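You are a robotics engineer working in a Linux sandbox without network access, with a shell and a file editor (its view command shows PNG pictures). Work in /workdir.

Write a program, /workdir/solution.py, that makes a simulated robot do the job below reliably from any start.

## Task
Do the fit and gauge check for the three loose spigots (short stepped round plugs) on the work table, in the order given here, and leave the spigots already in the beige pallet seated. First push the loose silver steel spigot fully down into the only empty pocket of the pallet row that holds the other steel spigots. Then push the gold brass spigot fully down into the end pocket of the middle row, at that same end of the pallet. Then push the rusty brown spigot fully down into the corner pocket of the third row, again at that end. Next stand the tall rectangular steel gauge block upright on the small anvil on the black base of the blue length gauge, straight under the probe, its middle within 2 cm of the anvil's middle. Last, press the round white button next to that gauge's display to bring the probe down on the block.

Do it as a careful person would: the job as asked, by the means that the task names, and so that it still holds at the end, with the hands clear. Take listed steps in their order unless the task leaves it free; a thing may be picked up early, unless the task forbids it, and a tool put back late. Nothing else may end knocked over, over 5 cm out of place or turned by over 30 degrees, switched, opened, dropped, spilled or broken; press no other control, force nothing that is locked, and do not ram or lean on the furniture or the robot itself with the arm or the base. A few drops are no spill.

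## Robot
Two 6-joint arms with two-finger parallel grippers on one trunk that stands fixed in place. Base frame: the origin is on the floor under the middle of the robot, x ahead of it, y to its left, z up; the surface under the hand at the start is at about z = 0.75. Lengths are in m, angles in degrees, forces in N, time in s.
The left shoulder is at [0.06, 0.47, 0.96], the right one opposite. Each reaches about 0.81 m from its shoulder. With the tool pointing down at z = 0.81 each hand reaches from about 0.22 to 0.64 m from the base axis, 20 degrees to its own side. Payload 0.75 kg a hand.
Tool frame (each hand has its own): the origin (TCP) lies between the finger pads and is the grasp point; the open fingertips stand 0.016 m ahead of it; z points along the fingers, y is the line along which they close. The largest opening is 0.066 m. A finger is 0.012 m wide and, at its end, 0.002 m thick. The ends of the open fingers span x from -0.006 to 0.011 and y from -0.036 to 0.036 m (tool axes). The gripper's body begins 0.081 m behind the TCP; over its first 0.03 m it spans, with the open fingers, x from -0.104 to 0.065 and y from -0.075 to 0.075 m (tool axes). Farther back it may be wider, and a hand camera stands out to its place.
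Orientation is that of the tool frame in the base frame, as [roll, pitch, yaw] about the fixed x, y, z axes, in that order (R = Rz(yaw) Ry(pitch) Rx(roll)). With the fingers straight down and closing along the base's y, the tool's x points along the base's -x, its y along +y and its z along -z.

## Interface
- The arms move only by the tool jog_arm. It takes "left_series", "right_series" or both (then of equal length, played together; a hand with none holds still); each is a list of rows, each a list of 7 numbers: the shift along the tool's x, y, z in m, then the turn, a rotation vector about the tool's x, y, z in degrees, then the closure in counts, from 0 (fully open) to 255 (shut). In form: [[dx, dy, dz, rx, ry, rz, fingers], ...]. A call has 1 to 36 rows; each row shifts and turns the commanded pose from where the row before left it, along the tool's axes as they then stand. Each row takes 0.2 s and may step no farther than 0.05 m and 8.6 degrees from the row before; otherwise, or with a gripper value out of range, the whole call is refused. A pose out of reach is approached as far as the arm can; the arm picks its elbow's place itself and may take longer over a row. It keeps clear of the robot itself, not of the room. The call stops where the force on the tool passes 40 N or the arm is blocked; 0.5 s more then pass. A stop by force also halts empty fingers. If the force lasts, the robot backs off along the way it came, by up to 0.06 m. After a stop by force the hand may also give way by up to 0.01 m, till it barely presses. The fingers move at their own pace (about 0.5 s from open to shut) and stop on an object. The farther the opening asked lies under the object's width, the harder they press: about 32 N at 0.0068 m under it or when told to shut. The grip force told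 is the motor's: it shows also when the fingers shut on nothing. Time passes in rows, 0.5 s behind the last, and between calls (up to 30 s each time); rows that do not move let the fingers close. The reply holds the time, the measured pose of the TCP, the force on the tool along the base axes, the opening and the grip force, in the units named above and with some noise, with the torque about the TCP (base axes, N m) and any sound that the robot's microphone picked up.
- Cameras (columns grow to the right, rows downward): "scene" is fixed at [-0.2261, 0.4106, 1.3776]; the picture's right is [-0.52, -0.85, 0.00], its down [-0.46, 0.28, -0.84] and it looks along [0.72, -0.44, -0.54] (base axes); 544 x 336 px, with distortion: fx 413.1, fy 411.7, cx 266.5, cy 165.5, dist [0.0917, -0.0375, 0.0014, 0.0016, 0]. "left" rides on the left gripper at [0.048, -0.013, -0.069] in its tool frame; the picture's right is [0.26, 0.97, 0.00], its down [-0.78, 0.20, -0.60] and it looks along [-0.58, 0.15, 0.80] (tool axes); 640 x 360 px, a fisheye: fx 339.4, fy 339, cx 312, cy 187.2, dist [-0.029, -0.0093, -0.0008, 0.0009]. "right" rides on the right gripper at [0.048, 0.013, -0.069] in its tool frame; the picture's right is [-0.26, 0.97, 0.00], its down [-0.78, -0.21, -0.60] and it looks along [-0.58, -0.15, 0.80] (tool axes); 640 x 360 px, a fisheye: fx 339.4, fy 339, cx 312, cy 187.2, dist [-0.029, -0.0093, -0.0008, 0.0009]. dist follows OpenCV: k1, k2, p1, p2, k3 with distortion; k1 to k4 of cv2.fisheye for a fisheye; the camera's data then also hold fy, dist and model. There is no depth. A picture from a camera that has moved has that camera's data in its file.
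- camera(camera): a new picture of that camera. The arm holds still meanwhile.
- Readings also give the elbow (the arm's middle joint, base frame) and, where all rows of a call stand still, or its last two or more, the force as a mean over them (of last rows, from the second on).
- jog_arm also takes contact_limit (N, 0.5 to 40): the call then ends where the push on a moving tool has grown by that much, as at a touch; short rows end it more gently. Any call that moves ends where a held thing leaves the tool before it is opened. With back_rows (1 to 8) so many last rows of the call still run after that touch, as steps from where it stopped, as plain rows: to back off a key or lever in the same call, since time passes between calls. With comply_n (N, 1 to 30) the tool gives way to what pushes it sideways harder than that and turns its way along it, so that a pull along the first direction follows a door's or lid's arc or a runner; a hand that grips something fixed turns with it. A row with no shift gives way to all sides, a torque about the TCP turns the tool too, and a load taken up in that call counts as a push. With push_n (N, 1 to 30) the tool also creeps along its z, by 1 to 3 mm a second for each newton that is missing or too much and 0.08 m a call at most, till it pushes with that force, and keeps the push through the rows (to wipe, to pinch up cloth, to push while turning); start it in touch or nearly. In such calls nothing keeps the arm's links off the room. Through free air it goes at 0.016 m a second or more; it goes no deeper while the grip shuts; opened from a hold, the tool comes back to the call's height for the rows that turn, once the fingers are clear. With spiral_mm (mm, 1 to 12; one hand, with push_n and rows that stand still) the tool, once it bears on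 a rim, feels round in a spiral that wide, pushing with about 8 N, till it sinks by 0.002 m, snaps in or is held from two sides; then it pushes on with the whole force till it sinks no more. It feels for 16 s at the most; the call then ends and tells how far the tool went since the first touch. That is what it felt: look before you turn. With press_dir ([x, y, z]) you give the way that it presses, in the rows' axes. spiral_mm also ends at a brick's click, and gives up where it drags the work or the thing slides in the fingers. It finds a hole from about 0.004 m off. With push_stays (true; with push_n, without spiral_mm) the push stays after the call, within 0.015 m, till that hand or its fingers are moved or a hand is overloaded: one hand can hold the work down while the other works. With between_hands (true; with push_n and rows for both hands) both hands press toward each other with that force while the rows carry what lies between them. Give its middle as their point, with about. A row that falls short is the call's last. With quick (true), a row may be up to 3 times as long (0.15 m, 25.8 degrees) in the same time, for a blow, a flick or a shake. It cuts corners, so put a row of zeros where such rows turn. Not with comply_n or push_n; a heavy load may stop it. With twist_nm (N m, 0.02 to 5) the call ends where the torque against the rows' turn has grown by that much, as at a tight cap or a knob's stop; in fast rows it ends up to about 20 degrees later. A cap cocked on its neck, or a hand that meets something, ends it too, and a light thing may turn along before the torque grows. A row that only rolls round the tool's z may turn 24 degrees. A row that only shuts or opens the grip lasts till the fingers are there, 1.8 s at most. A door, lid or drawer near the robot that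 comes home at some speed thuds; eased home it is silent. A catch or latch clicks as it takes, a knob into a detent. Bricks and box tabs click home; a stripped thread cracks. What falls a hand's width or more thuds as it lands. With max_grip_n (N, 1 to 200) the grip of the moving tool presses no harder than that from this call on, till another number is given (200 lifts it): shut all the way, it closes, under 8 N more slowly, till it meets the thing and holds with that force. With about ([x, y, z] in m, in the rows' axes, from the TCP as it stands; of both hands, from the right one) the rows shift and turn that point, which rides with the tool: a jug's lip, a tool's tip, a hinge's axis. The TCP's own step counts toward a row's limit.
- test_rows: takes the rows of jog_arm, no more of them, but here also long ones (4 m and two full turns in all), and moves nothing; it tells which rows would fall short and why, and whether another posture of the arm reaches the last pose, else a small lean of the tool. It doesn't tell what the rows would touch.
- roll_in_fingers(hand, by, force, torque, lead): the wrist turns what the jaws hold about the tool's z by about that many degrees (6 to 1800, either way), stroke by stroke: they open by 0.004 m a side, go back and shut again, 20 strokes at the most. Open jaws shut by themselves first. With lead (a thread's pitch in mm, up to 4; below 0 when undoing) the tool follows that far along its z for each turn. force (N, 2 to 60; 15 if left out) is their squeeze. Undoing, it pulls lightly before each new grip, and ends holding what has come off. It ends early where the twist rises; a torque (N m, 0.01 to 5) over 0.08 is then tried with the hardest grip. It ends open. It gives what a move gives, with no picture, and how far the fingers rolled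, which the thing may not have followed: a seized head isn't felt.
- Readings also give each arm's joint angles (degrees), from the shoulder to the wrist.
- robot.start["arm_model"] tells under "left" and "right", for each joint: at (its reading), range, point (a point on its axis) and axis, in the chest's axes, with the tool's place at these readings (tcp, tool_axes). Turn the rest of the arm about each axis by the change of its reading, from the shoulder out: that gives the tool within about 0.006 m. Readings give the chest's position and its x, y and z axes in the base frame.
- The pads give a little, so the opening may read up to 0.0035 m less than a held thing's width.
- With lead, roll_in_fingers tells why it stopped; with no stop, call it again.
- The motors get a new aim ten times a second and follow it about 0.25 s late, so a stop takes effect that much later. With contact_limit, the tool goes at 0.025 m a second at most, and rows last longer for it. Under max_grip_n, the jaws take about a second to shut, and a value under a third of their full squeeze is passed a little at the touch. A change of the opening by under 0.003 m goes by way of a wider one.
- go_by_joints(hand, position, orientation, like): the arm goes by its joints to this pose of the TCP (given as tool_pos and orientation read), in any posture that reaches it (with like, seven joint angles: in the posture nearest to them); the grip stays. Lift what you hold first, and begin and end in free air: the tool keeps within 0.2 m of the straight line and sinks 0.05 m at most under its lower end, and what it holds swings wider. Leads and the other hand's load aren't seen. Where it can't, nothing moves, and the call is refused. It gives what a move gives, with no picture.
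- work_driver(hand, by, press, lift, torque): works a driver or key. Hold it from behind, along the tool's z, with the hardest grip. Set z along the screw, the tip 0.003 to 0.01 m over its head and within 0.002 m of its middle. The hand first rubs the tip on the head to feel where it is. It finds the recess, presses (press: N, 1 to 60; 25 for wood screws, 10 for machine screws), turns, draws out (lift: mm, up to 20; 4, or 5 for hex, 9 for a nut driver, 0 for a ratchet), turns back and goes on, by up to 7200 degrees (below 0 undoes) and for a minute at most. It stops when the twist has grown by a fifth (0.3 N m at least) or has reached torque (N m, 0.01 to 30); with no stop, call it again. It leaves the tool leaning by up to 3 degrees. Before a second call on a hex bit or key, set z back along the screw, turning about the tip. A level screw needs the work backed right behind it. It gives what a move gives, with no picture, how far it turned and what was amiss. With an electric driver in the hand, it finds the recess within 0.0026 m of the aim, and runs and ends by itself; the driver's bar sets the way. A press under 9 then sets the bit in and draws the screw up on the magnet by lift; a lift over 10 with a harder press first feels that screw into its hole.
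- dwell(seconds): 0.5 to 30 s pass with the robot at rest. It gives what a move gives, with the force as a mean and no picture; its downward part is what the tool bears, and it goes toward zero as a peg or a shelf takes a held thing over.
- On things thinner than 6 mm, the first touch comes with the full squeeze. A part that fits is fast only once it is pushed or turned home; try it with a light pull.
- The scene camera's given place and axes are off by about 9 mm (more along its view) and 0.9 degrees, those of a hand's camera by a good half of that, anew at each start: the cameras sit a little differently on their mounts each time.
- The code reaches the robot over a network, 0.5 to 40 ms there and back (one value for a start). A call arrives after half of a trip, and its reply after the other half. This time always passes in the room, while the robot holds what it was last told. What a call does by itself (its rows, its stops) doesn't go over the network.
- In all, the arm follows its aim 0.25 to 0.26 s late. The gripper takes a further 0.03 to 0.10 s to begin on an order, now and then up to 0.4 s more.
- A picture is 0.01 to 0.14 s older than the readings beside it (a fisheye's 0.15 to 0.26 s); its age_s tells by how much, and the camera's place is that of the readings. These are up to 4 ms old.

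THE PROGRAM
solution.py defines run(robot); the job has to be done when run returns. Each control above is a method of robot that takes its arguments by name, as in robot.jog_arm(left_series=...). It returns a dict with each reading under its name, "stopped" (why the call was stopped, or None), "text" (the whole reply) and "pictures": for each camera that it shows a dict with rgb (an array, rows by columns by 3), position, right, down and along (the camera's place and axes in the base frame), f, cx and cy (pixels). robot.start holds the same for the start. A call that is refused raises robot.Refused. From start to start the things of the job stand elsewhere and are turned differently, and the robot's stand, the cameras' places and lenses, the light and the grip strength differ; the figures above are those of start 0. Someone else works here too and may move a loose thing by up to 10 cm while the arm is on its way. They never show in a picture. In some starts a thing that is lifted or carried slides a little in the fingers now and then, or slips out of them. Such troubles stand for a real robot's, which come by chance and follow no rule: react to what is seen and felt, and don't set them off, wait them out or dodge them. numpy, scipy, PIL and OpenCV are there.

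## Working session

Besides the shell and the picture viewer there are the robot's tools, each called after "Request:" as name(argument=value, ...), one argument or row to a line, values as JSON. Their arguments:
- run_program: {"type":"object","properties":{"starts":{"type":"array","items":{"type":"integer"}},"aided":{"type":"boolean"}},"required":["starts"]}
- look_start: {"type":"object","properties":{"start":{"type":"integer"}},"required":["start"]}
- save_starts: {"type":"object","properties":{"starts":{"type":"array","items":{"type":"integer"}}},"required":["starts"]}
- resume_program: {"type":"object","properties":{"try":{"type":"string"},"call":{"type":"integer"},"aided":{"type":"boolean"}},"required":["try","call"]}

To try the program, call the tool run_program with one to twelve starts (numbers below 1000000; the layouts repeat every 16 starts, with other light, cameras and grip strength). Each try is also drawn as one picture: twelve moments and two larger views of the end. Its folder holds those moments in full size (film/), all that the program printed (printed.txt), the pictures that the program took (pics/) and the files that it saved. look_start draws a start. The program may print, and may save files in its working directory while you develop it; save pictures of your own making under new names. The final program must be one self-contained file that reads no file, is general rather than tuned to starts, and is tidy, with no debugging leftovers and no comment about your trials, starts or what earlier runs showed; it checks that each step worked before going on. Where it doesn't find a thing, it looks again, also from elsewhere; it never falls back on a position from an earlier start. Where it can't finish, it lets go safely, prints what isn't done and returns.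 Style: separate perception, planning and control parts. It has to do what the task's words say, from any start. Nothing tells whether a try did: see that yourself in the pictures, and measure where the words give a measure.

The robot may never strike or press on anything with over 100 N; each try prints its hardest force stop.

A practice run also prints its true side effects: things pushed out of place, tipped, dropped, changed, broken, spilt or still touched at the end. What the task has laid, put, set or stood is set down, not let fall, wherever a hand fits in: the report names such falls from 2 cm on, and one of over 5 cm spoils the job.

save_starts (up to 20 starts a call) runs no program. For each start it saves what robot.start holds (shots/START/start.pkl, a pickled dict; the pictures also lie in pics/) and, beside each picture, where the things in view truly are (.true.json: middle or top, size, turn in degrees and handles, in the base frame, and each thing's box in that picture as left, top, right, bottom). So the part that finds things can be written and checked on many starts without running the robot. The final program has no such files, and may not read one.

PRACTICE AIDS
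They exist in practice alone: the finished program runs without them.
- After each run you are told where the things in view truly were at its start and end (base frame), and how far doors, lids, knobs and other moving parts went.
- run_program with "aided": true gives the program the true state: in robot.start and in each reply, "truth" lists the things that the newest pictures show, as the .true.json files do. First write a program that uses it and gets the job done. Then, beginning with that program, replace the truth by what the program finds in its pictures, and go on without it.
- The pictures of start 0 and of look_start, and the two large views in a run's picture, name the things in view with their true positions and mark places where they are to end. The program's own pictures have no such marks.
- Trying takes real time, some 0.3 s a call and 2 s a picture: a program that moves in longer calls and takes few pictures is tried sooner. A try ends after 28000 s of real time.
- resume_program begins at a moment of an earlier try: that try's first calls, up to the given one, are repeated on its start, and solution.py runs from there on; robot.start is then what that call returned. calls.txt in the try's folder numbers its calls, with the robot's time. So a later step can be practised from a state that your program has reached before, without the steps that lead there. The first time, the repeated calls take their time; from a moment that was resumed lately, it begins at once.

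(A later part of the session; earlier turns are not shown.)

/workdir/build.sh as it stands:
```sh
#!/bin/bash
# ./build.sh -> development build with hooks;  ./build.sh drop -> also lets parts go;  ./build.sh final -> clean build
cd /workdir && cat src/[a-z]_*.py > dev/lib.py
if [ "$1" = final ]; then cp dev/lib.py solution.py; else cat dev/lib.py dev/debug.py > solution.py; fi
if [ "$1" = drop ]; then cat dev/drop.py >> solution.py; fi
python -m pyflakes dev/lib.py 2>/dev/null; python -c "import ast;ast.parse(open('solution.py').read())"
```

```bash
cd /workdir && cat src/d_planning.py
```

```text
# ======================================================================================
# Planning
# ======================================================================================

JOINT_RANGE = np.array([(-150, 150), (-95, 66), (38, 170), (-150, 150), (12, 118), (-168, 168)]) * DEG
LIFT = 0.03

# A goal is a pose in a fixture's frame, its depth under the rim of a pocket if it lies in one,
# and the height over it at which a part is carried in.
Goal = namedtuple("Goal", "fixture pose depth lift keep_yaw")
Grasp = namedtuple("Grasp", "cost name hand part pick place goal")


def gripper_points(gap):
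    """Points on the gripper in the tool frame; the last 12 mm of the fingers are left out."""
    fingers = [finger_point(gap, *corner) for corner in
               itertools.product((-1, 1), (-1, 0, 1), (0, 1), (0.012, 0.02, 0.028, 0.036))]
    knuckles = [box_points((-0.025, gap / 2 + 0.005, -0.065), (0.028, gap / 2 + 0.035, -0.025)) * (1, side, 1)
                for side in (-1, 1)]
    rail = box_points((-0.033, -0.075, -0.095), (0.033, 0.075, -0.065))
    camera = box_points((0.04, -0.025, -0.105), (0.065, 0.025, -0.072), 0.01)
    bracket = [(x, y, z) for y in (-0.03, -0.01, 0.01, 0.03) for x, z in
               ((-0.05, -0.083), (-0.068, -0.083), (-0.086, -0.083), (-0.104, -0.083), (-0.115, -0.105),
                (-0.1, -0.125), (-0.08, -0.14), (-0.06, -0.14))]
    return np.vstack([fingers, *knuckles, rail, camera, bracket])


def width_of(name):
    return BLOCK_SIZE[0] if name == BLOCK else 2 * BOSS_RADIUS


def weight_of(name):
    return 4.0 if name == BLOCK else 1.9


def open_gap(name):
    return width_of(name) + 0.02


class Room:
    """Everything that one hand has to keep clear of, as upright boxes with rounded corners."""

    def __init__(self, world, hand, without=None):
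        self.hand, self.boxes, self.fragile = hand, [], []
        self.add(Pose(), (-2, -2, 0), (2, 2, TABLE_Z))
        self.add(Pose(), (-0.25, -0.63, 0), (0.18, 0.63, 0.835))
        for other in HANDS:
            self.add(Pose(SHOULDERS[other]), (-0.08, -0.08, -0.2), (0.08, 0.08, 0.05), 0.08)
            if other != hand:
                self.add(Pose(SHOULDERS[other]), (-0.2, -0.08, 0.1), (0.32, 0.08, 0.5))
        if "pallet" in world.found:
            self.add(world.place("pallet"), (*-PALLET_HALF, 0), (*PALLET_HALF, PALLET_TOP))
            for pocket in sorted(world.filled):
                self.add_part(SPIGOTS[0], world.pocket(*pocket))
        if "gauge" in world.found:
            self.add_gauge(world.place("gauge"))
        for name, pose in world.parts.items():
            if name != without:
                self.add_part(name, pose)
        self.centres, self.turns, self.halves, self.rounding = map(np.array, zip(*self.boxes))

    def add(self, frame, low, high, rounding=0.0):
        low, high = np.array(low), np.array(high)
        self.boxes.append((frame((low + high) / 2), frame.R, (high - low) / 2, rounding))

    def add_part(self, name, pose):
        if name == BLOCK:
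            self.add(pose, BLOCK_SIZE * (-0.5, -0.5, 0), BLOCK_SIZE * (0.5, 0.5, 1))
        else:
            self.add(pose, (-0.016, -0.016, 0), (0.016, 0.016, SPIGOT_HEIGHT), 0.016)
        self.fragile.append(pose.p)

    def add_gauge(self, gauge):
        for low, high in (((-0.06, -0.065, 0), (0.13, 0.065, ANVIL_TOP)),       # base
                          ((-0.125, -0.06, 0), (-0.06, 0.06, PANEL_TOP)),       # display panel
                          (BUTTON - (0.011, 0.011, 0.02), BUTTON + (0.011, 0.011, 0)),
                          ((-0.004, -0.004, 0.145), (0.004, 0.004, 0.19)),      # probe
                          ((-0.025, -0.022, 0.185), (0.025, 0.022, 0.35)),      # head
                          ((0.025, -0.03, 0.21), (0.12, 0.03, 0.38)),           # the head's arm
                          ((0.075, -0.02, 0), (0.115, 0.02, 0.38)),             # column
                          ((-0.125, -0.47, 0), (0.07, -0.125, 0.06)),           # control box
                          ((-0.1, -0.47, 0), (0.07, -0.145, 0.1)),              # its controls
                          ((-0.12, 0.07, 0), (0.0, 0.24, 0.035)),               # fixture plate
                          ((0.07, -0.8, 0), (0.4, -0.3, 0.4))):                 # press
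            self.add(gauge, low, high)
        self.fragile.append(gauge(BUTTON))

    def distances(self, points):
        """Each point's distance from the nearest box, below zero inside one."""
        q = np.abs((points[None] - self.centres[:, None]) @ self.turns) - self.halves[:, None]
        rounding = self.rounding[:, None]
        x, y = q[..., 0] + rounding, q[..., 1] + rounding
        level = np.hypot(np.maximum(x, 0), np.maximum(y, 0)) + np.minimum(np.maximum(x, y), 0) - rounding
        return (np.hypot(np.maximum(level, 0), np.maximum(q[..., 2], 0))
                + np.minimum(np.maximum(level, q[..., 2]), 0)).min(0)

    def clearance(self, tool, body):
        """The least distance to the room from the forearm, the wrist and the body's points."""
        wrist = tool(-WRIST_TO_TOOL * UP)
        links = np.vstack([np.linspace(tool(-0.13 * UP), wrist, 4),
                           np.linspace(wrist, elbow_at(self.hand, backward(self.hand, tool)), 10)[1:8]])
        distances = self.distances(np.vstack([links, tool(body)]))
        return min(distances[:len(links)].min() - 0.04, distances[len(links):].min())


def posture_cost(hand, tool):
    """How awkward a pose is for the arm: near its limits, stretched out or with a straight wrist."""
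    joints = backward(hand, tool)
    slack = np.minimum(joints - JOINT_RANGE[:, 0], JOINT_RANGE[:, 1] - joints)
    if slack.min() < 0:
        return np.inf
    return ((np.maximum(1 - slack / (18 * DEG), 0) ** 2).sum() + max(3 - joints[2] / (22 * DEG), 0) ** 2
            + 0.1 * joints[3] ** 2 + 0.03 * joints[5] ** 2)


def pose_cost(room, tool, body, least=0.004, ample=0.02):
    cost = posture_cost(room.hand, tool)
    if cost == np.inf:
        return cost
    clearance = room.clearance(tool, body)
    return np.inf if clearance < least else cost + 3 * max(1 - clearance / ample, 0) ** 2


def bearing(hand, point):
    return np.arctan2(point[1] - SHOULDERS[hand][1], point[0] - SHOULDERS[hand][0])


def aimed(azimuth, tilt, spin):
    """Tool axes with the fingers tilted from straight down toward an azimuth, spun about themselves."""
    return turn_z(azimuth) @ turn_y(np.pi - tilt) @ turn_z(spin)


def aligned(tool, grip, goal):
    """The pose turned least from `tool` in which a part held at `grip` has the foot and axis of a goal pose."""
    return placed(aligning((tool * grip).R[:, 2], goal.R[:, 2]) @ tool.R, grip.p, goal.p)


def over_top(name):
    """How far over their grip the fingers just clear a part's top."""
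    return part_height(name) + 0.008 - grip_height(name)


def hover(name, tool):
    """Over a grasp and drawn back along the fingers: from there the hand's camera sees the part."""
    return tool.shifted(over_top(name) * UP - 0.05 * tool.R[:, 2])


def nearer_hand(point):
    return min(HANDS, key=lambda hand: apart(point, SHOULDERS[hand]))


def parked(hand):
    return Pose(SHOULDERS[hand] + (0.2, 0, 0.13), aimed(0, 0, 0))


def straight(start, end, stride=0.01, turn_stride=4 * DEG):
    turn = turn_vector(start.R.T @ end.R)
    count = int(max(np.linalg.norm(end.p - start.p) / stride, np.linalg.norm(turn) / turn_stride)) + 1
    return [Pose(start.p + t * (end.p - start.p), start.R @ turn_by(t * turn))
            for t in np.linspace(0, 1, count + 1)[1:]]


def swing(hand, start, end):
    """The poses on the way when all joints turn evenly."""
    a, b = backward(hand, start), backward(hand, end)
    count = int(np.linalg.norm((b - a) * (0.55, 0.55, 0.45, 0.25, 0.25, 0.22)) / 0.028) + 1
    return [forward(hand, joints) for joints in np.linspace(a, b, count + 1)[1:]]


def plan_route(room, start, end, body):
    """Legs through free air from one pose to another, or None."""
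    hand = room.hand
    wanted = min(0.025, room.clearance(start, body) - 0.003, room.clearance(end, body) - 0.003)

    def withdrawn(tool, up, back):
        return tool.shifted(up * UP - back * turn_z(bearing(hand, tool.p))[:, 0])

    options = [[]]
    for up, back in ((0.05, 0), (0.03, 0.05), (0.1, 0), (0.08, 0.08), (0.16, 0.05), (0.1, 0.16)):
        a, b = withdrawn(start, up, back), withdrawn(end, up, back)
        options += [[b], [a], [a, b]]
    options += [[*stops[:1], parked(hand), *stops[1:]] for stops in options[::3]]
    for stops in options:
        if all(posture_cost(hand, stop) < np.inf for stop in stops):
            legs = [swing(hand, a, b) for a, b in zip([start] + stops, stops + [end])]
            if all(room.clearance(tool, body) >= wanted for leg in legs for tool in leg):
                return legs
    return None


def plan_withdrawal(room, tool, body):
    """A short shift that frees the hand from among the things: up, back along the fingers, or level."""
    back = -tool.R[:, 2]
    shifts = [0.05 * unit(way) for way in (UP, back, back * (1, 1, 0.4))]
    return max(shifts, key=lambda shift: sum(
        min(room.clearance(tool.shifted(t * shift), body), 0.02) - (posture_cost(room.hand, tool.shifted(t * shift)) > 3)
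        for t in (0.25, 0.5, 0.75, 1)))


def plan_viewpoint(room, camera, target, distance, spin, body):
    """A pose from which the hand's camera (a pose in the tool frame) sees the target from above,
    with the hand spun by about `spin`; or None."""
    sight = camera.R @ unit(np.array([0.0, -0.2, 1.0]))
    options = []
    for offset, tilt, roll, far in itertools.product((-30, 0, 30), (0, 12, 24, 36, 48), range(-150, 151, 30),
                                                     (1, 1.25, 1.6)):
        turn = aimed(bearing(room.hand, target) + offset * DEG, tilt * DEG, roll * DEG)
        tool = placed(turn, camera.p + far * distance * sight, target)
        steepness = -(turn @ sight)[2]
        cost = (posture_cost(room.hand, tool) + 4 * (1 - steepness) + 2 * (far - 1)
                + wrapped((roll - offset) * DEG - spin) ** 2)
        if steepness > 0.5 and cost < np.inf:
            options.append((cost, tool))
    options.sort(key=lambda option: option[0])
    return next((tool for _, tool in options if room.clearance(tool, body) > 0.035), None)


def calibration_views(world, hand):
    """Targets, distances and spins of the views that show an arm's errors."""
    pallet, handy = world.place("pallet"), SHOULDERS[hand] * (1, 0.6, 0) + (0.33, 0, 0)
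    middle = np.clip(pallet.local(handy)[1], -0.1, 0.1)
    views = ((-0.04, middle / 2, 0.3, 0), (-0.06, 0.07, 0.24, -60), (-0.03, middle, 0.25, 60), (-0.07, -0.05, 0.24, 0))
    return ([(pallet((u, v, PALLET_TOP)), distance, spin * DEG) for u, v, distance, spin in views]
            + [(world.place("gauge")(BUTTON), 0.22, 0.0)])


def overview_poses(hand):
    """High poses near the robot from which a hand's camera sweeps its half of the table."""
    inward = -np.sign(SHOULDERS[hand][1])
    return [Pose(SHOULDERS[hand] + turn_z(inward * azimuth * DEG) @ (reach, 0, 0.06),
                 aimed(inward * azimuth * DEG, tilt * DEG, 0))
            for azimuth, reach, tilt in ((0, 0.33, 15), (0, 0.42, 40), (25, 0.45, 40), (45, 0.45, 15), (45, 0.52, 40))]


def search_views(near):
    """Targets and spins for finding a loose part: the place near which it should be, then outward."""
    grid = [np.array([x, y, TABLE_Z]) for x in (0.32, 0.47) for y in np.arange(-0.72, 0.73, 0.16)]
    return [(near, 0.0), (near, 60 * DEG)] + [(point, 0.0) for point in sorted(grid, key=lambda p: apart(p, near))]


def plan_carry(room, start, end, body, grip, least):
    """Legs that carry a part, held at `grip`, low and upright from one raised pose to another, if
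    possible not over other things; or None if no way is clear by `least`."""
    if (start * grip).lies:
        return plan_route(room, start, end, body)
    hand, foot, a, b = room.hand, grip.p, start(grip.p), end(grip.p)
    twist = (end * aligned(start, grip, Pose(a)).inverse()).yaw
    wanted = np.clip(min(room.clearance(start, body), room.clearance(end, body)) - 0.002, least, 0.012)
    across = np.cross(UP, unit((b - a) * (1, 1, 0)))
    options = []
    for share, side, lift in itertools.product((0.25, 0.5, 0.75), (0, -0.04, 0.04, -0.08, 0.08, -0.13, 0.13),
                                               (0, 0.012, 0.025, 0.05)):
        middle = a + share * (b - a) + side * across
        corners = [np.r_[p[:2], max(a[2], b[2]) + lift] for p in (a, middle, b)]
        track = np.vstack([np.linspace(*corners[:2], 12), np.linspace(*corners[1:], 12)])
        passing = min(np.hypot(*(track - point)[:, :2].T).min() for point in room.fragile)
        cost = (apart(a, middle) + apart(middle, b) + 8 * lift + 10 * max(0.045 - passing, 0)
                + 0.01 * abs(share - 0.5))
        options.append((cost, share, corners))
    options.sort(key=lambda option: option[0])
    best, best_clearance = None, least
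    for _, share, corners in options[:60]:
        stops = [start] + [placed(turn_z((t - 1) * twist) @ end.R, foot, corner)
                           for t, corner in zip((0, share, 1), corners)] + [end]
        legs = [straight(p, q, 0.015) for p, q in zip(stops, stops[1:]) if np.abs(p.step_to(q)).max() > 0.001]
        tools = [tool for leg in legs for tool in leg] or [end]
        joints = np.array([backward(hand, tool) for tool in [start] + tools])
        if ((joints > JOINT_RANGE[:, 0] - 3 * DEG).all() and (joints < JOINT_RANGE[:, 1] + 3 * DEG).all()
                and np.abs(np.diff(joints, axis=0)).max() < 25 * DEG):
            clearance = min(room.clearance(tool, body) for tool in tools)
            if clearance >= wanted:
                return legs
            if clearance > best_clearance + 0.001:
                best, best_clearance = legs, clearance
    return best


def pocket_goal(row, column):
    return Goal("pallet", Pose((POCKET_ROWS[row], POCKET_COLUMNS[column], POCKET_FLOOR)),
                POCKET_DEPTH, POCKET_DEPTH + 0.012, False)


def anvil_goal():
    """A little short of the anvil's middle, which keeps the hand's camera off the probe."""
    return Goal("gauge", Pose((-0.004, 0, ANVIL_TOP)), 0.0, 0.01, False)


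def table_goal(world, pose, keep_yaw):
    return Goal("pallet", world.place("pallet").inverse() * pose, 0.0, LIFT, keep_yaw)


def plan_grasp(world, name, pose, goal, busy_hand=None, any_yaw=False):
    """The best way for either hand to take a part from its pose to the goal in one go, or None.
    With any_yaw, the part counts as turned however the hand would like it."""
    body, end = gripper_points(open_gap(name)), world.at(goal)
    rooms = {hand: Room(world, hand, name) for hand in HANDS}
    tilts = (0, 10, 20, 28, 35, 42, 46, 50, 54) if name == BLOCK else (0, 10, 18, 25, 32, 38, 44)
    if pose.lies:
        tilts = range(50, 161, 10) if end.lies else range(40, 62, 2)
    held_at = (FLANGE_HEIGHT / 2 if pose.upside_down else grip_height(name)) * UP
    faces = np.arange(4) * np.pi / 2
    fan = np.array([0, -12, 12, -20, 20, -30, 30, -45, 45, -60, 60, -80, 80]) * DEG
    grasps = []
    for hand, tilt, spin in itertools.product(HANDS, np.array(tilts) * DEG, (0, np.pi)):
        def options(at, square, raised):
            lean = aligning(UP, at.R[:, 2])
            azimuths = Pose(R=lean.T @ at.R).yaw + faces if square else bearing(hand, at.p) + fan
            if at.upside_down:
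                lean, azimuths = at.R, np.arange(18) * np.pi / 9
            elif at.lies:
                azimuths = [np.arctan2(at.R[1, 2], at.R[0, 2])]
            tools = [placed(lean @ aimed(azimuth, tilt, spin), PAD, at(held_at)) for azimuth in azimuths]
            costs = [pose_cost(rooms[hand], tool, body) for tool in tools]
            costs = [cost + 0.5 * pose_cost(rooms[hand], raised(tool), body) if cost < np.inf else cost
                     for cost, tool in zip(costs, tools)]
            return sorted((entry for entry in zip(costs, azimuths, tools) if entry[0] < np.inf),
                          key=lambda entry: entry[0])[:5]

        places = options(end, goal.keep_yaw, lambda tool: tool.shifted(goal.lift * UP))
        picks = places and options(pose, name == BLOCK and not any_yaw, lambda tool: hover(name, tool))
        for pick, place in itertools.product(picks, places):
            cost = (pick[0] + place[0] + 2 * (tilt - end.lean) ** 2 + 0.2 * wrapped(place[1] - pick[1]) ** 2
                    + 0.5 * (busy_hand not in (None, hand)))
            part = Pose.standing(*pose.p[:2], pick[1], pose.p[2]) if any_yaw else pose
            grasps.append(Grasp(cost, name, hand, part, pick[2], place[2], goal))
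    for grasp in sorted(grasps, key=lambda grasp: grasp.cost)[:12]:
        grip = grasp.pick.inverse() * grasp.part
        load = np.vstack([gripper_points(width_of(name)), grip(part_points(name))])
        if plan_carry(rooms[grasp.hand], grasp.pick.shifted(LIFT * UP), grasp.place.shifted(goal.lift * UP),
                      load, grip, 0.004):
            return grasp
    return None


def relay_middle(world, pose, goal):
    """The middle of the patch of table on which a part may be stood on its way to a goal."""
    return np.array([0.4, pose.p[1] + np.clip(world.at(goal).p[1] - pose.p[1], -0.06, 0.06), TABLE_Z])


def relay_spots(world, name):
    """Spots around a part, its own included, that lie well clear of the known things."""
    here, pallet = world.parts[name].p, world.place("pallet")
    grid = [np.array([x, here[1] + y, TABLE_Z]) for x in np.arange(0.3, 0.53, 0.055) for y in np.arange(-3, 4) * 0.06]
    return [here * (1, 1, 0) + TABLE_Z * UP] * world.is_open(here) + [
        spot for spot in grid if world.is_open(spot) and (np.abs(pallet.local(spot)[:2]) > PALLET_HALF + 0.04).any()
        and all(apart(spot, pose.p) > 0.06 for other, pose in world.parts.items() if other != name)]


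def plan_relay(world, name, goal, spots, busy_hand, most):
    """A grasp that stands a part on one of these free spots of the table, from where a second
    grasp that costs less than `most` takes it on to the goal; or None."""
    pose, relays = world.parts[name], []
    for spot in spots:
        second = plan_grasp(world, name, Pose(spot), goal, any_yaw=True)
        if second and second.cost < most:
            first = plan_grasp(world, name, pose, table_goal(world, second.part, name == BLOCK), busy_hand)
            if first:
                relays.append((second.cost + 0.5 * first.cost + apart(spot, pose.p), first))
    return min(relays, key=lambda relay: relay[0])[1] if relays else None


def plan_righting(world, name, spots, busy_hand):
    """A grasp that stands a fallen part up on one of these free spots of the table, or else lays it
    down there turned so that the next grasp can; or None."""
    def standing_up(pose, spot):
        return plan_grasp(world, name, pose, table_goal(world, Pose(spot), False), busy_hand)

    pose = world.parts[name]
    spots = sorted(spots, key=lambda spot: abs(apart(spot, SHOULDERS[nearer_hand(spot)]) - 0.42)
                   + 0.5 * apart(spot, pose.p))
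    options = [(grasp.cost, grasp) for grasp in (standing_up(pose, spot) for spot in spots[:10]) if grasp]
    for spot in spots:
        if options:
            break
        for yaw in np.arange(12) * np.pi / 6:
            turned = resting(name, turn_z(yaw) @ (turn_y(LYING_LEAN) if pose.upside_down else pose.R), spot)
            second = standing_up(turned, spot)
            first = second and plan_grasp(world, name, pose, table_goal(world, turned, True), busy_hand)
            if first:
                options.append((second.cost + 0.5 * first.cost, first))
    return min(options, key=lambda option: option[0])[1] if options else None


def plan_clearing(world, name, spots, busy_hand):
    """A grasp that moves a loose part that stands close by another to one of these spots, or None."""
    here = world.parts[name].p
    for other, pose in world.parts.items():
        if other not in (name, *world.home) and apart(pose.p, here) < 0.08:
            for spot in sorted(spots, key=lambda spot: apart(spot, pose.p)):
                grasp = apart(spot, here) > 0.1 and plan_grasp(
                    world, other, pose, table_goal(world, Pose(spot), False), busy_hand)
                if grasp:
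                    return grasp
    return None


def plan_press(world, busy_hand):
    """The hand and the pose with which shut fingers best touch the gauge's button, or None."""
    gauge, body, options = world.place("gauge"), gripper_points(0), []
    for hand in HANDS:
        room = Room(world, hand)
        for offset, tilt, spin in itertools.product(range(-60, 61, 15), (0, 10, 20, 30, 40), (0, np.pi)):
            turn = aimed(bearing(hand, gauge(BUTTON)) + offset * DEG, tilt * DEG, spin)
            tool = placed(turn, FINGERTIP, gauge(BUTTON))
            cost = (pose_cost(room, tool.shifted(0.015 * UP), body, 0.012, 0.025)
                    + pose_cost(room, tool.shifted(0.05 * UP), body, 0.012, 0.03)
                    + (tilt * DEG) ** 2 + 0.5 * (hand != busy_hand))
            probe_way = np.hypot(*(tool(body) - gauge.p)[:, :2].T).min()
            if cost < np.inf and probe_way > 0.02:
                options.append((cost, hand, tool))
    return min(options, key=lambda option: option[0])[1:] if options else None
```

```bash
cd /workdir && sed -n 1,330p src/e_control.py
```

```text
# ======================================================================================
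# Control
# ======================================================================================

STIFFNESS = np.array([150.0, 150.0, 150.0, 40.0, 40.0, 40.0])
LINK_WEIGHTS = np.array([5.1, 7.4, 7.4])
WRIST = np.arange(6) >= 3
SHUT = 255
SLOW = 0.002
STRETCHED = np.array([46, 60]) * DEG    # elbow angles, when reaching out and when drawing back

Held = namedtuple("Held", "name grip grasp setbacks")


class Setback(Exception):
    """A step didn't go as planned, and may be tried again."""


class Impasse(Exception):
    """The job can't be finished."""


class Arm:
    """Moves one arm. Its joints are soft and stick, so each command leads its target by the
    joints' sag and by their friction in the direction of travel. The rest is learned as a trim."""

    def __init__(self, robot, world, hand):
        self.robot, self.world, self.hand = robot, world, hand
        self.closure, self.weight, self.sounds = 0, 0.0, ""
        self.heading, self.trim, self.stretched = np.zeros(6), np.zeros((2, 6)), STRETCHED
        self.note(robot.start)
        self.command, self.command_known = forward(hand, self.joints), False

    @property
    def tool(self):
        return self.world.tool(self.hand, self.joints)

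    def note(self, reply):
        self.reply = reply
        self.joints = backward(self.hand, tool_reading(reply, self.hand))
        self.gap = reply[self.hand + "_finger_gap"]
        self.sounds += str(reply.get("heard", ""))

    def call(self, control, **arguments):
        try:
            self.note(control(**arguments))
            trouble = self.reply["stopped"] or next((key for key in self.reply if "out of reach" in key), None)
        except self.robot.Refused as refusal:
            trouble = f"refused: {refusal}"
        if trouble:
            if "force" in trouble:
                self.stretched = np.minimum(self.stretched + 8 * DEG, STRETCHED + 16 * DEG)
            self.command, self.command_known = forward(self.hand, self.joints), False
            raise Setback(f"the {self.hand} arm stopped ({trouble})")

    def lead(self, joints):
        """How far the command has to lie beyond these joint angles."""
        tool, elbow = forward(self.hand, joints), elbow_at(self.hand, joints)
        masses = np.array([elbow, (elbow + tool(-WRIST_TO_TOOL * UP)) / 2, tool(-0.115 * UP)])
        torque = LINK_WEIGHTS @ (masses - SHOULDERS[self.hand]) @ turn_z(joints[0])[:, 0]
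        sag = np.array([0, -0.31 - 0.14 * torque, -0.4, 0, 0, 0]) * DEG
        friction = np.array([0.2, 0.62 + 0.08 * torque, 0.4, 0.28, 0.3, 0.3]) * DEG
        load = self.weight * point_slopes(self.hand, joints, PAD)[2] / STIFFNESS
        trim = (self.trim[0] * (1 - self.heading) + self.trim[1] * (1 + self.heading)) / 2
        return sag + self.heading * friction + load + trim

    def take_command(self):
        """Sets the commanded pose anew, where the arm stands, so that it is known exactly."""
        self.heading = np.zeros(6)
        self.command = forward(self.hand, self.joints + self.lead(self.joints))
        angles = Rotation.from_matrix(self.command.R).as_euler("xyz", degrees=True)
        self.call(self.robot.go_by_joints, hand=self.hand, position=self.command.p.tolist(),
                  orientation=angles.tolist(), like=list(self.reply[self.hand + "_joint angles"]))
        self.command_known = True

    def play(self, commands, rest=2):
        """Sends a series of commanded poses, and lets the arm come to rest."""
        rows = []
        for command in commands:
            for pose in straight(self.command, command, 0.04, 8 * DEG):
                step = self.command.step_to(pose)
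                rows.append([*step[:3].tolist(), *(step[3:] / DEG).tolist(), self.closure])
                self.command = pose
        rows += [[0, 0, 0, 0, 0, 0, self.closure]] * rest
        for first in range(0, len(rows), 36):
            self.call(self.robot.jog_arm, **{self.hand + "_series": rows[first:first + 36]})

    def staggered(self, targets):
        """With the arm stretched, the friction of shoulder and elbow turning against each other
        reads as a large force. There they take turns, the one that raises the tool first."""
        for last, target in zip([self.joints] + targets, targets):
            shoulder, elbow = (target - last)[1:3]
            if shoulder * elbow < 0 and min(last[2], target[2]) < self.stretched[int(elbow > 0)]:
                steps = np.linspace(last, target, int(min(abs(shoulder), abs(elbow)) / (0.5 * DEG)) + 2)
                for a, b in zip(steps, steps[1:]):
                    yield np.r_[(a[0] + b[0]) / 2, np.minimum(a, b)[1:3], (a[3:] + b[3:]) / 2]
                    yield b
            else:
                yield target

    def drive(self, targets, free=True):
        """Moves through a series of joint readings. Only moves through free air adjust the trim."""
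        commands, last = [backward(self.hand, self.command)], self.joints
        for target in self.staggered(targets):
            heading = np.sign(target - last) * (np.abs(target - last) > 0.02 * DEG)
            turns_about, self.heading = (heading != self.heading)[:3].any(), heading
            if turns_about and len(commands) > 1:
                commands.append(commands[-1])
            for joints in [last] * int(turns_about) + [target]:
                commands.append(np.where(WRIST & (heading == 0), commands[-1], joints + self.lead(joints)))
            last = target
        self.play([forward(self.hand, command) for command in commands[1:]])
        if free and self.command_known:
            shortfall = np.clip(last - self.joints, -DEG, DEG)
            self.trim += 0.4 * np.array([self.heading < 0, self.heading > 0]) * shortfall
            self.trim = np.clip(self.trim, -1.5 * DEG, 1.5 * DEG)

    def follow(self, legs):
        """Takes the tool through its true poses."""
        if not self.command_known:
            self.take_command()
        self.drive([self.world.readings_for(self.hand, tool) for leg in legs for tool in leg])

    def slide(self, point, goal, wrist=None, stride=0.008, free=True):
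        """Takes a point of the tool straight to a goal. The wrist's joints, which move in jerks,
        stay as they are unless new readings are given for them."""
        start, joints, targets = self.tool(point), self.joints.copy(), []
        wrist = joints[3:].copy() if wrist is None else wrist
        count = int(max(np.linalg.norm(goal - start) / stride, np.abs(wrist - joints[3:]).max() / (3 * DEG))) + 1
        for t in np.linspace(0, 1, count + 1)[1:]:
            joints[3:] = self.joints[3:] + t * (wrist - self.joints[3:])
            joints = self.world.readings_with_point_at(self.hand, joints, point, start + t * (goal - start))
            targets.append(joints)
        self.drive(targets, free)

    def settle(self, point, goal, tolerance=0.0015):
        for _ in range(3):
            if np.linalg.norm((self.tool(point) - goal) * (1, 1, 0.7)) > tolerance:
                self.slide(point, goal)

    def set_wrist(self, tool, point, goal):
        """Gives the wrist the angles that it has in a tool pose, with a point of the tool at a goal."""
        wrist = self.world.readings_for(self.hand, tool)[3:]
        for _ in range(2):
            if np.abs(wrist - self.joints[3:]).max() > DEG:
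                self.slide(point, goal, wrist)

    def bear_down(self, force):
        """Lets the shoulder press the tool down with about this force. In free air the tool sinks
        by about a millimetre for each newton."""
        self.heading[1], self.weight = 1, 0.0
        start = backward(self.hand, self.command)
        end = start.copy()
        lever = -point_slopes(self.hand, self.joints, PAD)[2, 1]
        end[1] = self.joints[1] + self.lead(self.joints)[1] + force * lever / STIFFNESS[1]
        self.play([forward(self.hand, joints) for joints in np.linspace(start, end, 4)[1:]])

    def relax(self):
        """Stops pressing on whatever the tool touches."""
        self.drive([self.joints], free=False)

    def open(self, gap):
        self.closure = int(np.clip(round(SHUT * (1 - gap / FULL_GAP)), 0, SHUT))
        self.weight = 0.0
        self.play([], rest=3)
        if gap and self.gap < gap - 0.005:
            self.play([], rest=3)


class Job:
    """The steps of the fit and gauge check. One arm works at a time while the other is parked."""

    def __init__(self, robot):
        self.robot, self.world = robot, World(robot.start)
        self.arms = {hand: Arm(robot, self.world, hand) for hand in HANDS}
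        self.arm, self.held, self.calibrated = self.arms[HANDS[0]], None, set()
        self.pockets, self.dead_ends = {}, 0

    # ---- Moving about

    def body(self):
        """The points of the hand and of what it holds, in the tool frame."""
        points = gripper_points(self.arm.gap)
        return np.vstack([points, self.held.grip(part_points(self.held.name))]) if self.held else points

    def room(self, without=None):
        return Room(self.world, self.arm.hand, without)

    def travel(self, tool):
        legs = plan_route(self.room(), self.arm.tool, tool, self.body())
        if legs is None:
            raise Setback(f"there is no free way for the {self.arm.hand} arm")
        self.arm.follow(legs)

    def withdraw(self):
        """Takes the hand a little way up or back, whichever is freer."""
        shift = plan_withdrawal(self.room(), self.arm.tool, self.body())
        self.arm.slide(PAD, self.arm.tool(PAD) + shift)

    def park(self):
        if np.linalg.norm(self.arm.tool.p - parked(self.arm.hand).p) > 0.03:
            self.travel(parked(self.arm.hand))

    def use(self, hand):
        """Makes this the working arm, and calibrates it if it hasn't worked yet."""
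        if self.arm is not self.arms[hand]:
            self.park()
            self.arm = self.arms[hand]
        if hand not in self.calibrated:
            self.calibrate()
        return self.arm

    # ---- Looking

    def picture(self, camera):
        return self.robot.camera(camera=camera)["pictures"][camera]

    def look(self, picture=None):
        """Takes a picture with the working hand and brings the world and the grip up to date."""
        arm = self.arm
        shot = self.world.shot(arm.hand, picture or self.picture(arm.hand), arm.joints)
        shot.view.hide_fingers(arm.tool, arm.gap)
        if self.held:
            name = self.held.name
            fit = fit_held(shot.view, name, arm.tool, self.held.grip)
            if fit.score > 0.35:
                self.held = self.held._replace(grip=arm.tool.inverse() * fit.pose)
            shot.view.hide((arm.tool * self.held.grip)(part_points(name)), 5)
        self.world.discover(shot)
        if "pallet" in self.world.track(shot) and not self.pockets:
            self.world.note_pockets(shot.view)
        return shot.view

    def look_at_scene(self):
        shot = self.world.shot("scene", self.picture("scene"))
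        self.world.track(shot)
        self.world.discover(shot)
        return shot.view

    def go_view(self, target, distance, spin=0.0):
        """Brings the working hand's camera to where it sees a point. Tells whether it could."""
        tool = plan_viewpoint(self.room(), self.world.mounts[self.arm.hand], target, distance, spin, self.body())
        if tool:
            self.travel(tool)
        return tool is not None

    def view_of(self, target, distance=0.22, spin=0.0):
        """A view of a point from whichever hand can get one, or None."""
        for hand in sorted(HANDS, key=lambda hand: hand != self.arm.hand):
            room, camera = Room(self.world, hand), self.world.mounts[hand]
            if plan_viewpoint(room, camera, target, distance, spin, gripper_points(FULL_GAP)):
                self.use(hand).open(FULL_GAP)
                if self.go_view(target, distance, spin):
                    return self.look()
        return None

    def calibrate(self):
        """Looks at the pallet with the hand turned several ways. That shows the errors of the
        arm and of its camera, and then where the fingers lie before that camera."""
        arm, pictures = self.arm, []
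        arm.open(FULL_GAP)
        for target, distance, spin in calibration_views(self.world, arm.hand):
            if self.go_view(target, distance, spin):
                pictures.append(self.picture(arm.hand))
                self.look(pictures[-1])
        if pictures:
            blend = dict(pictures[-1], rgb=np.mean([picture["rgb"] for picture in pictures], 0))
            shot = self.world.shot(arm.hand, blend, arm.joints)
            fit = locate_fingers(shot.view, arm.tool, arm.gap)
            if fit:
                self.world.learn(shot, "fingers", fit)
        self.calibrated.add(arm.hand)

    def find_fixtures(self):
        """Finds the pallet and the gauge with the scene camera, or else with the hands' cameras."""
        world = self.world
        world.discover(world.shot("scene", self.robot.start["pictures"]["scene"]))
        for self.arm in self.arms.values():
            self.park()
        self.look_at_scene()
        for self.arm in self.arms.values():
            for tool in overview_poses(self.arm.hand):
                if len(world.found) < len(FIXTURES):
                    self.travel(tool)
                    self.look()
            self.park()
        for thing in set(FIXTURES) - world.found:
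            raise Setback(f"the {thing} wasn't found")

    def choose_pockets(self):
        """Finds the steel spigots' row and its empty pocket, and from that all three pockets."""
        world = self.world
        for spin in np.array([0, 50, -50]) * DEG:
            doubtful = world.steel_row()[1]
            if world.fullness(doubtful) < 0.1:
                self.view_of(world.pocket(*doubtful).p, 0.2, spin)
        (row, column), *others = world.steel_row()
        if world.fullness(others[-1]) <= 0:
            raise Setback("the row of steel spigots wasn't found")
        end = 0 if POCKET_COLUMNS[column] < 0 else len(POCKET_COLUMNS) - 1
        world.filled = set(others)
        self.pockets = dict(zip(SPIGOTS, [(row, column), (1, end), (2 - row, end)]))

    def survey(self):
        """Finds everything that the job needs."""
        self.find_fixtures()
        self.use(nearer_hand(self.world.place("pallet").p))
        self.choose_pockets()
        self.world.note_parts(self.look_at_scene(), PARTS_AREA)
        for name in SPIGOTS + (BLOCK,):
            self.find(name)

    def find(self, name):
        """Looks for a loose part, first from two sides where it last was, then all over the table."""
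        world = self.world
        for target, spin in search_views(world.likely_place(name)):
            view = None if name in world.confirmed else self.view_of(target, spin=spin)
            if view:
                fit = world.note_parts(view, around(target, 0.2)).get(name)
                if name in world.handled and (not fit or fit.score < 0.6):
                    world.note_fallen(view, name, target)
        if name not in world.confirmed:
            raise self.dead_end(f"the {name} wasn't found")

    def seen_at(self, name, goal):
        """Whether a part is seen to stand at its goal, from where the hand is or from two other sides."""
        for spin in (None, 0.0, 50 * DEG):
            view = self.look() if spin is None else self.view_of(self.world.at(goal)(0.02 * UP), 0.2, spin)
            if view and self.world.confirm(view, name, goal):
                return True
```

```bash
cd /workdir && sed -n 331,620p src/e_control.py; cat dev/debug.py dev/drop.py
```

```text
        return False

    # ---- Picking and placing

    def choose_grasp(self, name, goal):
        """A grasp that takes a part to its goal; else one that puts it, or a part in its way, in a
        better place on the table."""
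        world, pose = self.world, self.world.parts[name]
        grasp = None if pose.lies else plan_grasp(world, name, pose, goal, self.arm.hand)
        if grasp is None or grasp.cost > (5 if name == BLOCK else 3):
            view = self.view_of(relay_middle(world, pose, goal), 0.3)
            spots = [spot for spot in relay_spots(world, name)
                     if apart(spot, pose.p) < 0.001 or view and is_bare(view, spot)]
            if pose.lies:
                grasp = plan_righting(world, name, spots, self.arm.hand)
            else:
                most = grasp.cost - 0.7 if grasp else np.inf
                grasp = plan_relay(world, name, goal, spots, self.arm.hand, most) or grasp
            grasp = grasp or plan_clearing(world, name, spots, self.arm.hand)
        if grasp is None:
            world.forget(name)
            raise self.dead_end(f"no hand can bring the {name} to its place")
        return grasp

    def inspect(self, view, grasp):
        """The exact pose of a part that is about to be taken, if it still rests as planned."""
        world, name, planned = self.world, grasp.name, grasp.part
        pose = turned_like(name, world.parts.get(name, planned), planned)
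        fit = refit(view, name, pose)
        if fit.score < 0.4 or fit.seen < 0.4:
            world.forget(name)
            world.note_parts(view, around(pose.p, 0.15))
            raise Setback(f"the {name} isn't where it was")
        if pose.lean > DEG:
            world.parts[name] = fit.pose
        else:
            world.parts[name] = Pose.standing(*fit.pose.p[:2], fit.pose.yaw, pose.p[2])
        if apart(fit.pose.p, planned.p) > 0.012 or np.linalg.norm(planned.step_to(fit.pose)[3:]) > 10 * DEG:
            raise Setback(f"the {name} has moved")
        return Pose(fit.pose.p, world.parts[name].R)

    def pick(self, grasp):
        """Goes down on a part in stages, with a look at each, grips it and lifts it."""
        arm, name = self.use(grasp.hand), grasp.name
        arm.open(open_gap(name))
        self.travel(hover(name, grasp.pick))
        view = self.look()
        self.world.note_parts(view, around(grasp.part.p, 0.15))
        for height in (over_top(name), 0.0, 0.0):
            pose = self.inspect(view or self.look(), grasp)
            tool, view = pose * grasp.part.inverse() * grasp.pick, None
            if height:
                if self.room(name).clearance(tool, self.body()) < 0.001:
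                    raise Setback(f"something stands too close to the {name}")
                arm.set_wrist(tool, PAD, tool(PAD) + height * UP)
            arm.settle(PAD, tool(PAD) + height * UP)
        self.world.handled.add(name)
        arm.open(0)
        self.held = Held(name, clamped(name, arm.tool.inverse() * pose), grasp, 0)
        self.world.forget(name)
        self.check_grip()
        arm.weight = weight_of(name)
        arm.slide(PAD, arm.tool(PAD) + LIFT * UP)

    def check_grip(self):
        """If the fingers' opening doesn't fit the held part, the part counts as lost under them."""
        name = self.held.name
        if not 0.024 < self.arm.gap < 0.041:
            self.world.lose(name, (self.arm.tool * self.held.grip).p)
            self.held = None
            self.arm.open(open_gap(name))
            raise Setback(f"the {name} isn't in the fingers")

    def held_foot(self):
        """Checks the grip and looks at it; returns the held part's foot in the tool frame."""
        self.check_grip()
        self.look()
        return self.held.grip.p

    def carry(self):
        """Looks at the grip and at the things around, and takes the held part over its goal."""
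        self.check_grip()
        self.world.note_parts(self.look(), around(self.arm.tool.p, 0.2), self.held.name)
        name, grip, grasp, _ = self.held
        end = aligned(grasp.place, grip, self.world.at(grasp.goal).shifted(grasp.goal.lift * UP))
        legs = plan_carry(self.room(), self.arm.tool, end, self.body(), grip, 0.001)
        if legs is None:
            raise Setback(f"there is no free way for the {name}")
        self.arm.follow(legs)

    def lower(self, tolerance):
        """Straightens the held part, lines it up on the way down and pushes it home. The joints keep
        their direction all the way, which makes them exact. Tells whether the part is home."""
        arm, grasp = self.arm, self.held.grasp
        goal = grasp.goal

        def over(height):
            return self.world.at(goal).p + height * UP

        def slant():
            return (self.world.at(goal).inverse() * arm.tool * self.held.grip).lean

        foot = self.held_foot()
        if slant() > 2.5 * DEG or apart(arm.tool(foot), over(0)) > 0.003:
            arm.set_wrist(aligned(grasp.place, self.held.grip, self.world.at(goal)), foot, over(goal.lift))
            arm.settle(foot, over(goal.lift), 0.003)
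        arm.slide(foot, over(goal.depth + 0.007), stride=SLOW)
        foot = self.held_foot()
        arm.slide(foot, over(goal.depth + 0.003), stride=SLOW)
        if apart(arm.tool(foot), over(0)) > tolerance:
            return False
        arm.slide(foot, over(0.0), stride=SLOW, free=False)
        if goal.depth and arm.tool(foot)[2] > over(goal.depth - 0.004)[2]:
            return False
        for _ in range(3):
            arm.bear_down(8.0 if goal.depth else 3.0)
            if arm.tool(foot)[2] < over(0.002)[2]:
                break
        foot = self.held_foot()
        return arm.tool(foot)[2] < over(0.004)[2] and slant() < 8 * DEG

    def raise_held(self):
        """Lifts the held part to the height at which it is carried in, if it is lower."""
        arm, goal = self.arm, self.held.grasp.goal
        rise = self.world.at(goal).p[2] + goal.lift - (arm.tool * self.held.grip).p[2]
        arm.weight = weight_of(self.held.name)
        if rise > 0.002:
            arm.slide(PAD, arm.tool(PAD) + rise * UP)

    def place(self):
        """Brings the held part home and lets go of it."""
        self.carry()
        for tolerance in (0.0015, 0.0015, 0.002, 0.002, 0.003):
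            if self.lower(tolerance if self.held.grasp.goal.depth else tolerance + 0.003):
                self.release()
                return
            self.raise_held()
        raise Setback(f"the {self.held.name} doesn't go home")

    def release(self):
        """Lets go of the held part where it rests, and withdraws."""
        arm, name = self.arm, self.held.name
        pose = arm.tool * self.held.grip
        arm.relax()
        arm.open(open_gap(name))
        self.held = None
        self.world.parts[name] = pose if pose.lies else Pose(pose.p, turn_z(pose.yaw))
        self.withdraw()

    def bring(self, name, goal):
        """Brings a part to its goal, by way of the table if need be, and sees that it is there."""
        for _ in range(5):
            if not self.held:
                self.find(name)
                self.pick(self.choose_grasp(name, goal))
            grasp = self.held.grasp
            self.place()
            if not self.seen_at(grasp.name, grasp.goal):
                self.world.forget(grasp.name)
                raise Setback(f"the {grasp.name} isn't where it was put")
            if grasp.goal is goal:
                self.world.home.add(name)
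                return
        raise Setback(f"the {name} is still not at its place")

    # ---- Setbacks

    def dead_end(self, message):
        """The exception for a search that has failed: it is worth two more tries at most."""
        self.dead_ends += 1
        return Setback(message) if self.dead_ends < 3 else Impasse(message)

    def turn_back(self):
        """Makes the place from which the held part was taken its goal."""
        grasp = self.held.grasp
        goal = table_goal(self.world, grasp.part if grasp.part.lies else Pose(grasp.part.p), False)
        self.held = self.held._replace(grasp=grasp._replace(place=grasp.pick, goal=goal))

    def recover(self):
        """Gets the hand into free air. A part that keeps giving trouble is put back, to be taken anew."""
        if self.held:
            with contextlib.suppress(Setback):
                self.check_grip()
        if self.held:
            self.held = self.held._replace(setbacks=self.held.setbacks + 1)
            self.raise_held()
            if self.held.setbacks > 1:
                self.turn_back()
        elif self.room().clearance(self.arm.tool, self.body()) < 0.03:
            self.withdraw()

    def persist(self, step, tries):
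        """Runs a step until it works."""
        for _ in range(tries):
            try:
                step()
                return
            except Setback as setback:
                print(f"Setback: {setback}.")
                with contextlib.suppress(Setback):
                    self.recover()
        raise Impasse("there were too many setbacks")

    def let_go(self):
        """Sets a held part down where it was taken or, failing that, right under the hand."""
        if self.held:
            with contextlib.suppress(Setback):
                self.turn_back()
                self.place()
        if self.held:
            with contextlib.suppress(Setback):
                for _ in range(20):
                    self.arm.bear_down(4.0)
            self.release()

    # ---- The job

    def press_button(self):
        """Presses the gauge's button with shut fingers, harder until it clicks. Tells whether it did."""
        plan = plan_press(self.world, self.arm.hand)
        if plan is None:
            raise Setback("no hand can reach the button")
        arm, tool = self.use(plan[0]), plan[1]
        arm.open(0)
        self.travel(tool.shifted(0.05 * UP))
        for height in (0.016, 0.008):
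            self.look()
            button = self.world.place("gauge")(BUTTON)
            arm.set_wrist(tool, FINGERTIP, button + height * UP)
            arm.settle(FINGERTIP, button + height * UP, 0.002)
        arm.sounds = ""
        try:
            arm.slide(FINGERTIP, button - 0.003 * UP, stride=SLOW, free=False)
            for force in (3.0, 6.0, 9.0, 12.0):
                if "click" not in arm.sounds:
                    arm.bear_down(force)
        except Setback as setback:
            print(setback)
        arm.slide(FINGERTIP, button + 0.05 * UP)
        return "click" in arm.sounds

    def read_display(self):
        """Whether the display shows a length; None if it can't be read."""
        for spin in np.array([0, 50, -50]) * DEG:
            view = self.view_of(self.world.place("gauge")((*DISPLAY_CENTRE, PANEL_TOP)), 0.19, spin)
            reading = view and shows_length(view, self.world.place("gauge"))
            if reading is not None:
                return reading
        return None

    def measure(self):
        """Brings the probe down on the block."""
        clicked, reading = self.press_button(), self.read_display()
        if not (reading or (clicked and reading is None)):
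            raise Setback("the gauge shows no length")

    def seat(self, name):
        self.bring(name, pocket_goal(*self.pockets[name]))

    def run(self):
        steps = [("find the things", self.survey, 3),
                 *((f"seat the {name}", functools.partial(self.seat, name), 12) for name in SPIGOTS),
                 ("stand the gauge block on the anvil", functools.partial(self.bring, BLOCK, anvil_goal()), 12),
                 ("press the gauge's button", self.measure, 3)]
        try:
            while steps:
                self.persist(*steps[0][1:])
                steps.pop(0)
            print("The job is done.")
        except Impasse as impasse:
            print(f"Giving up: {impasse}. Not done: {', '.join(step[0] for step in steps)}.")
        for step in (self.let_go, self.park):
            with contextlib.suppress(Impasse):
                self.persist(step, 3)


def run(robot):
    Job(robot).run()


# ---- development hooks
import pickle as _pickle, time as _time, traceback as _tb
np.set_printoptions(precision=4, suppress=True, linewidth=220)
_run = run
import builtins as _b
_T = []
def print(*a):
    t = ' '.join(str(x) for x in a); _T.append(t)
    if not t.startswith(' ') and t != 'SETBACK' or _J and type(_J[0].robot.robot).__name__ == 'Replay': _b.print(('[%d] ' % _J[0].robot.n if _J else '') + t)
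_J = []
_init = Job.__init__
def _init2(self, robot):
    _J[:] = [self]; _init(self, robot)
Job.__init__ = _init2


class _Rec:
    def __init__(s, robot):
        s.robot, s.start, s.Refused, s.log, s.n, s.truth = robot, robot.start, robot.Refused, [], 0, None
    def __getattr__(s, k):
        f = getattr(s.robot, k)
        def call(**kw):
            r = f(**kw); s.n += 1
            q = dict(r)
            if q.get('pictures'): q['pictures'] = {c: {a: b for a, b in p.items() if a != 'rgb'} for c, p in q['pictures'].items()}
            s.log.append((k, kw, q))
            if k == 'camera': s.truth = r.get('truth'); print('  [%d %s]' % (s.n, kw['camera']))
            for key in r:
                if 'sound' in key or 'hear' in key: print('  [%d] sound' % s.n, key, r[key])
            return r
        return call


_drive = Arm.drive
def _drive2(self, targets, *a, **k):
    j0 = self.joints
    _drive(self, targets, *a, **k)
    print('    [%d] drive %s n=%d head %s err %s mm %s F %s' % (self.robot.n, self.hand[0], len(targets), self.heading.astype(int), np.round((targets[-1] - self.joints) / DEG, 2),
          np.round((forward(self.hand, targets[-1]).p - forward(self.hand, self.joints).p) * 1e3, 1), self.reply[self.hand + '_ft_force']))
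Arm.drive = _drive2


def _trace(owner, name, show):
    g = globals() if owner is None else None
    f = g[name] if g else getattr(owner, name)
    def w(*a, **k):
        r = f(*a, **k)
        try: print(' ', name, show(r, *a, **k))
        except Exception as e: print(' ', name, 'trace error', repr(e))
        return r
    if g: g[name] = w
    else: setattr(owner, name, w)

def _foot(j):
    if not j.held: return None
    p = j.arm.tool * j.held.grip
    return np.round((p.p - j.world.at(j.held.grasp.goal).p) * 1e3, 1), round(p.lean / DEG, 1)
_trace(None, 'fit_held', lambda r, v, n, t, g: ('%.2f %.2f' % (r.score, r.seen), np.round((t * g).step_to(r.pose) * [1e3, 1e3, 1e3, 57, 57, 57], 1)))
_trace(None, 'locate_fingers', lambda r, *a: r and round(r.score, 2))
_trace(None, 'shows_length', lambda r, *a: r)
_trace(Job, 'held_foot', lambda r, j: _foot(j))
_trace(Job, 'lower', lambda r, j, t: (r, _foot(j)))
_trace(Job, 'choose_pockets', lambda r, j: (j.pockets, {k: np.round(v, 2).tolist() for k, v in sorted(j.world.evidence.items()) if k[0] == 0 or max(v) > .45}))
_trace(Job, 'choose_grasp', lambda r, j, n, g: (r.name, r.hand, round(float(r.cost), 2), r.goal is g))
_trace(Job, 'inspect', lambda r, j, v, g: np.round((r.p - g.part.p) * 1e3, 1))
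def _conf(r, w, v, n, g):
    f = refit(v, n, Pose(w.at(g).p, w.parts[n].R))
    return r, '%.2f %.2f' % (f.score, f.seen), np.round((f.pose.p - w.at(g).p) * 1e3, 1)
_trace(World, 'confirm', _conf)
_trace(World, 'note_parts', lambda r, *a: {n[:5]: (round(f.score, 2), *np.round(f.pose.p[:2], 3).tolist()) for n, f in r.items()})
_trace(None, 'locate_fallen', lambda r, *a: r and ('%.2f %.2f' % (r.score, r.seen), r.pose.p, round(r.pose.lean / DEG), r.pose.R[:, 2]))
_trace(Arm, 'bear_down', lambda r, a, f: (f, a.reply[a.hand + '_ft_force'], a.tool(FINGERTIP)))
_recover = Job.recover
def _recover2(self):
    print('SETBACK'); self.picture(self.arm.hand); _recover(self)
Job.recover = _recover2


def run(robot):
    rec = _Rec(robot); t = _time.time()
    try:
        _run(rec)
    except Exception:
        print(_tb.format_exc())
    finally:
        print('calls', rec.n, 'cpu %.0f' % _time.process_time(), 'wall %.0f' % (_time.time() - t))
        if type(robot).__name__ != 'Replay':
            open('trace.txt', 'w').write('\n'.join(_T) + '\n')
            _pickle.dump((dict(robot.start), rec.log), open('log.pkl', 'wb'))


# ---- development: lets each part go once, somewhere on its carry
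_dropped = set()
_carry = Job.carry
def _carry2(self):
    name, arm = self.held.name, self.arm
    if name in _dropped or self.held.grasp.goal.lift == LIFT:
        return _carry(self)
    _dropped.add(name)
    rng = np.random.default_rng(int(abs(self.robot.start['pictures']['scene']['position'][0]) * 1e6) + len(_dropped))
    follow = arm.follow
    def cut(legs):
        tools = [t for leg in legs for t in leg]
        left = np.array([apart(t(PAD), tools[-1](PAD)) for t in tools])
        want = rng.uniform(0.0, 0.075 if name != BLOCK else 0.2)
        k = max(1, int(np.argmax(left <= want)))
        follow([tools[:k + 1]])
        print('DROP', name, 'at %.0f mm from the goal' % (left[k] * 1e3))
        arm.open(width_of(name) + 0.008); arm.open(0)
        raise Setback('dropped for the test')
    arm.follow = cut
    try: _carry(self)
    finally: del arm.follow
Job.carry = _carry2
```

```bash
cd /workdir && ./build.sh drop && ls runs | tail -5
```

```text
011_start9
012_start0
012_start10
012_start13
012_start2
```

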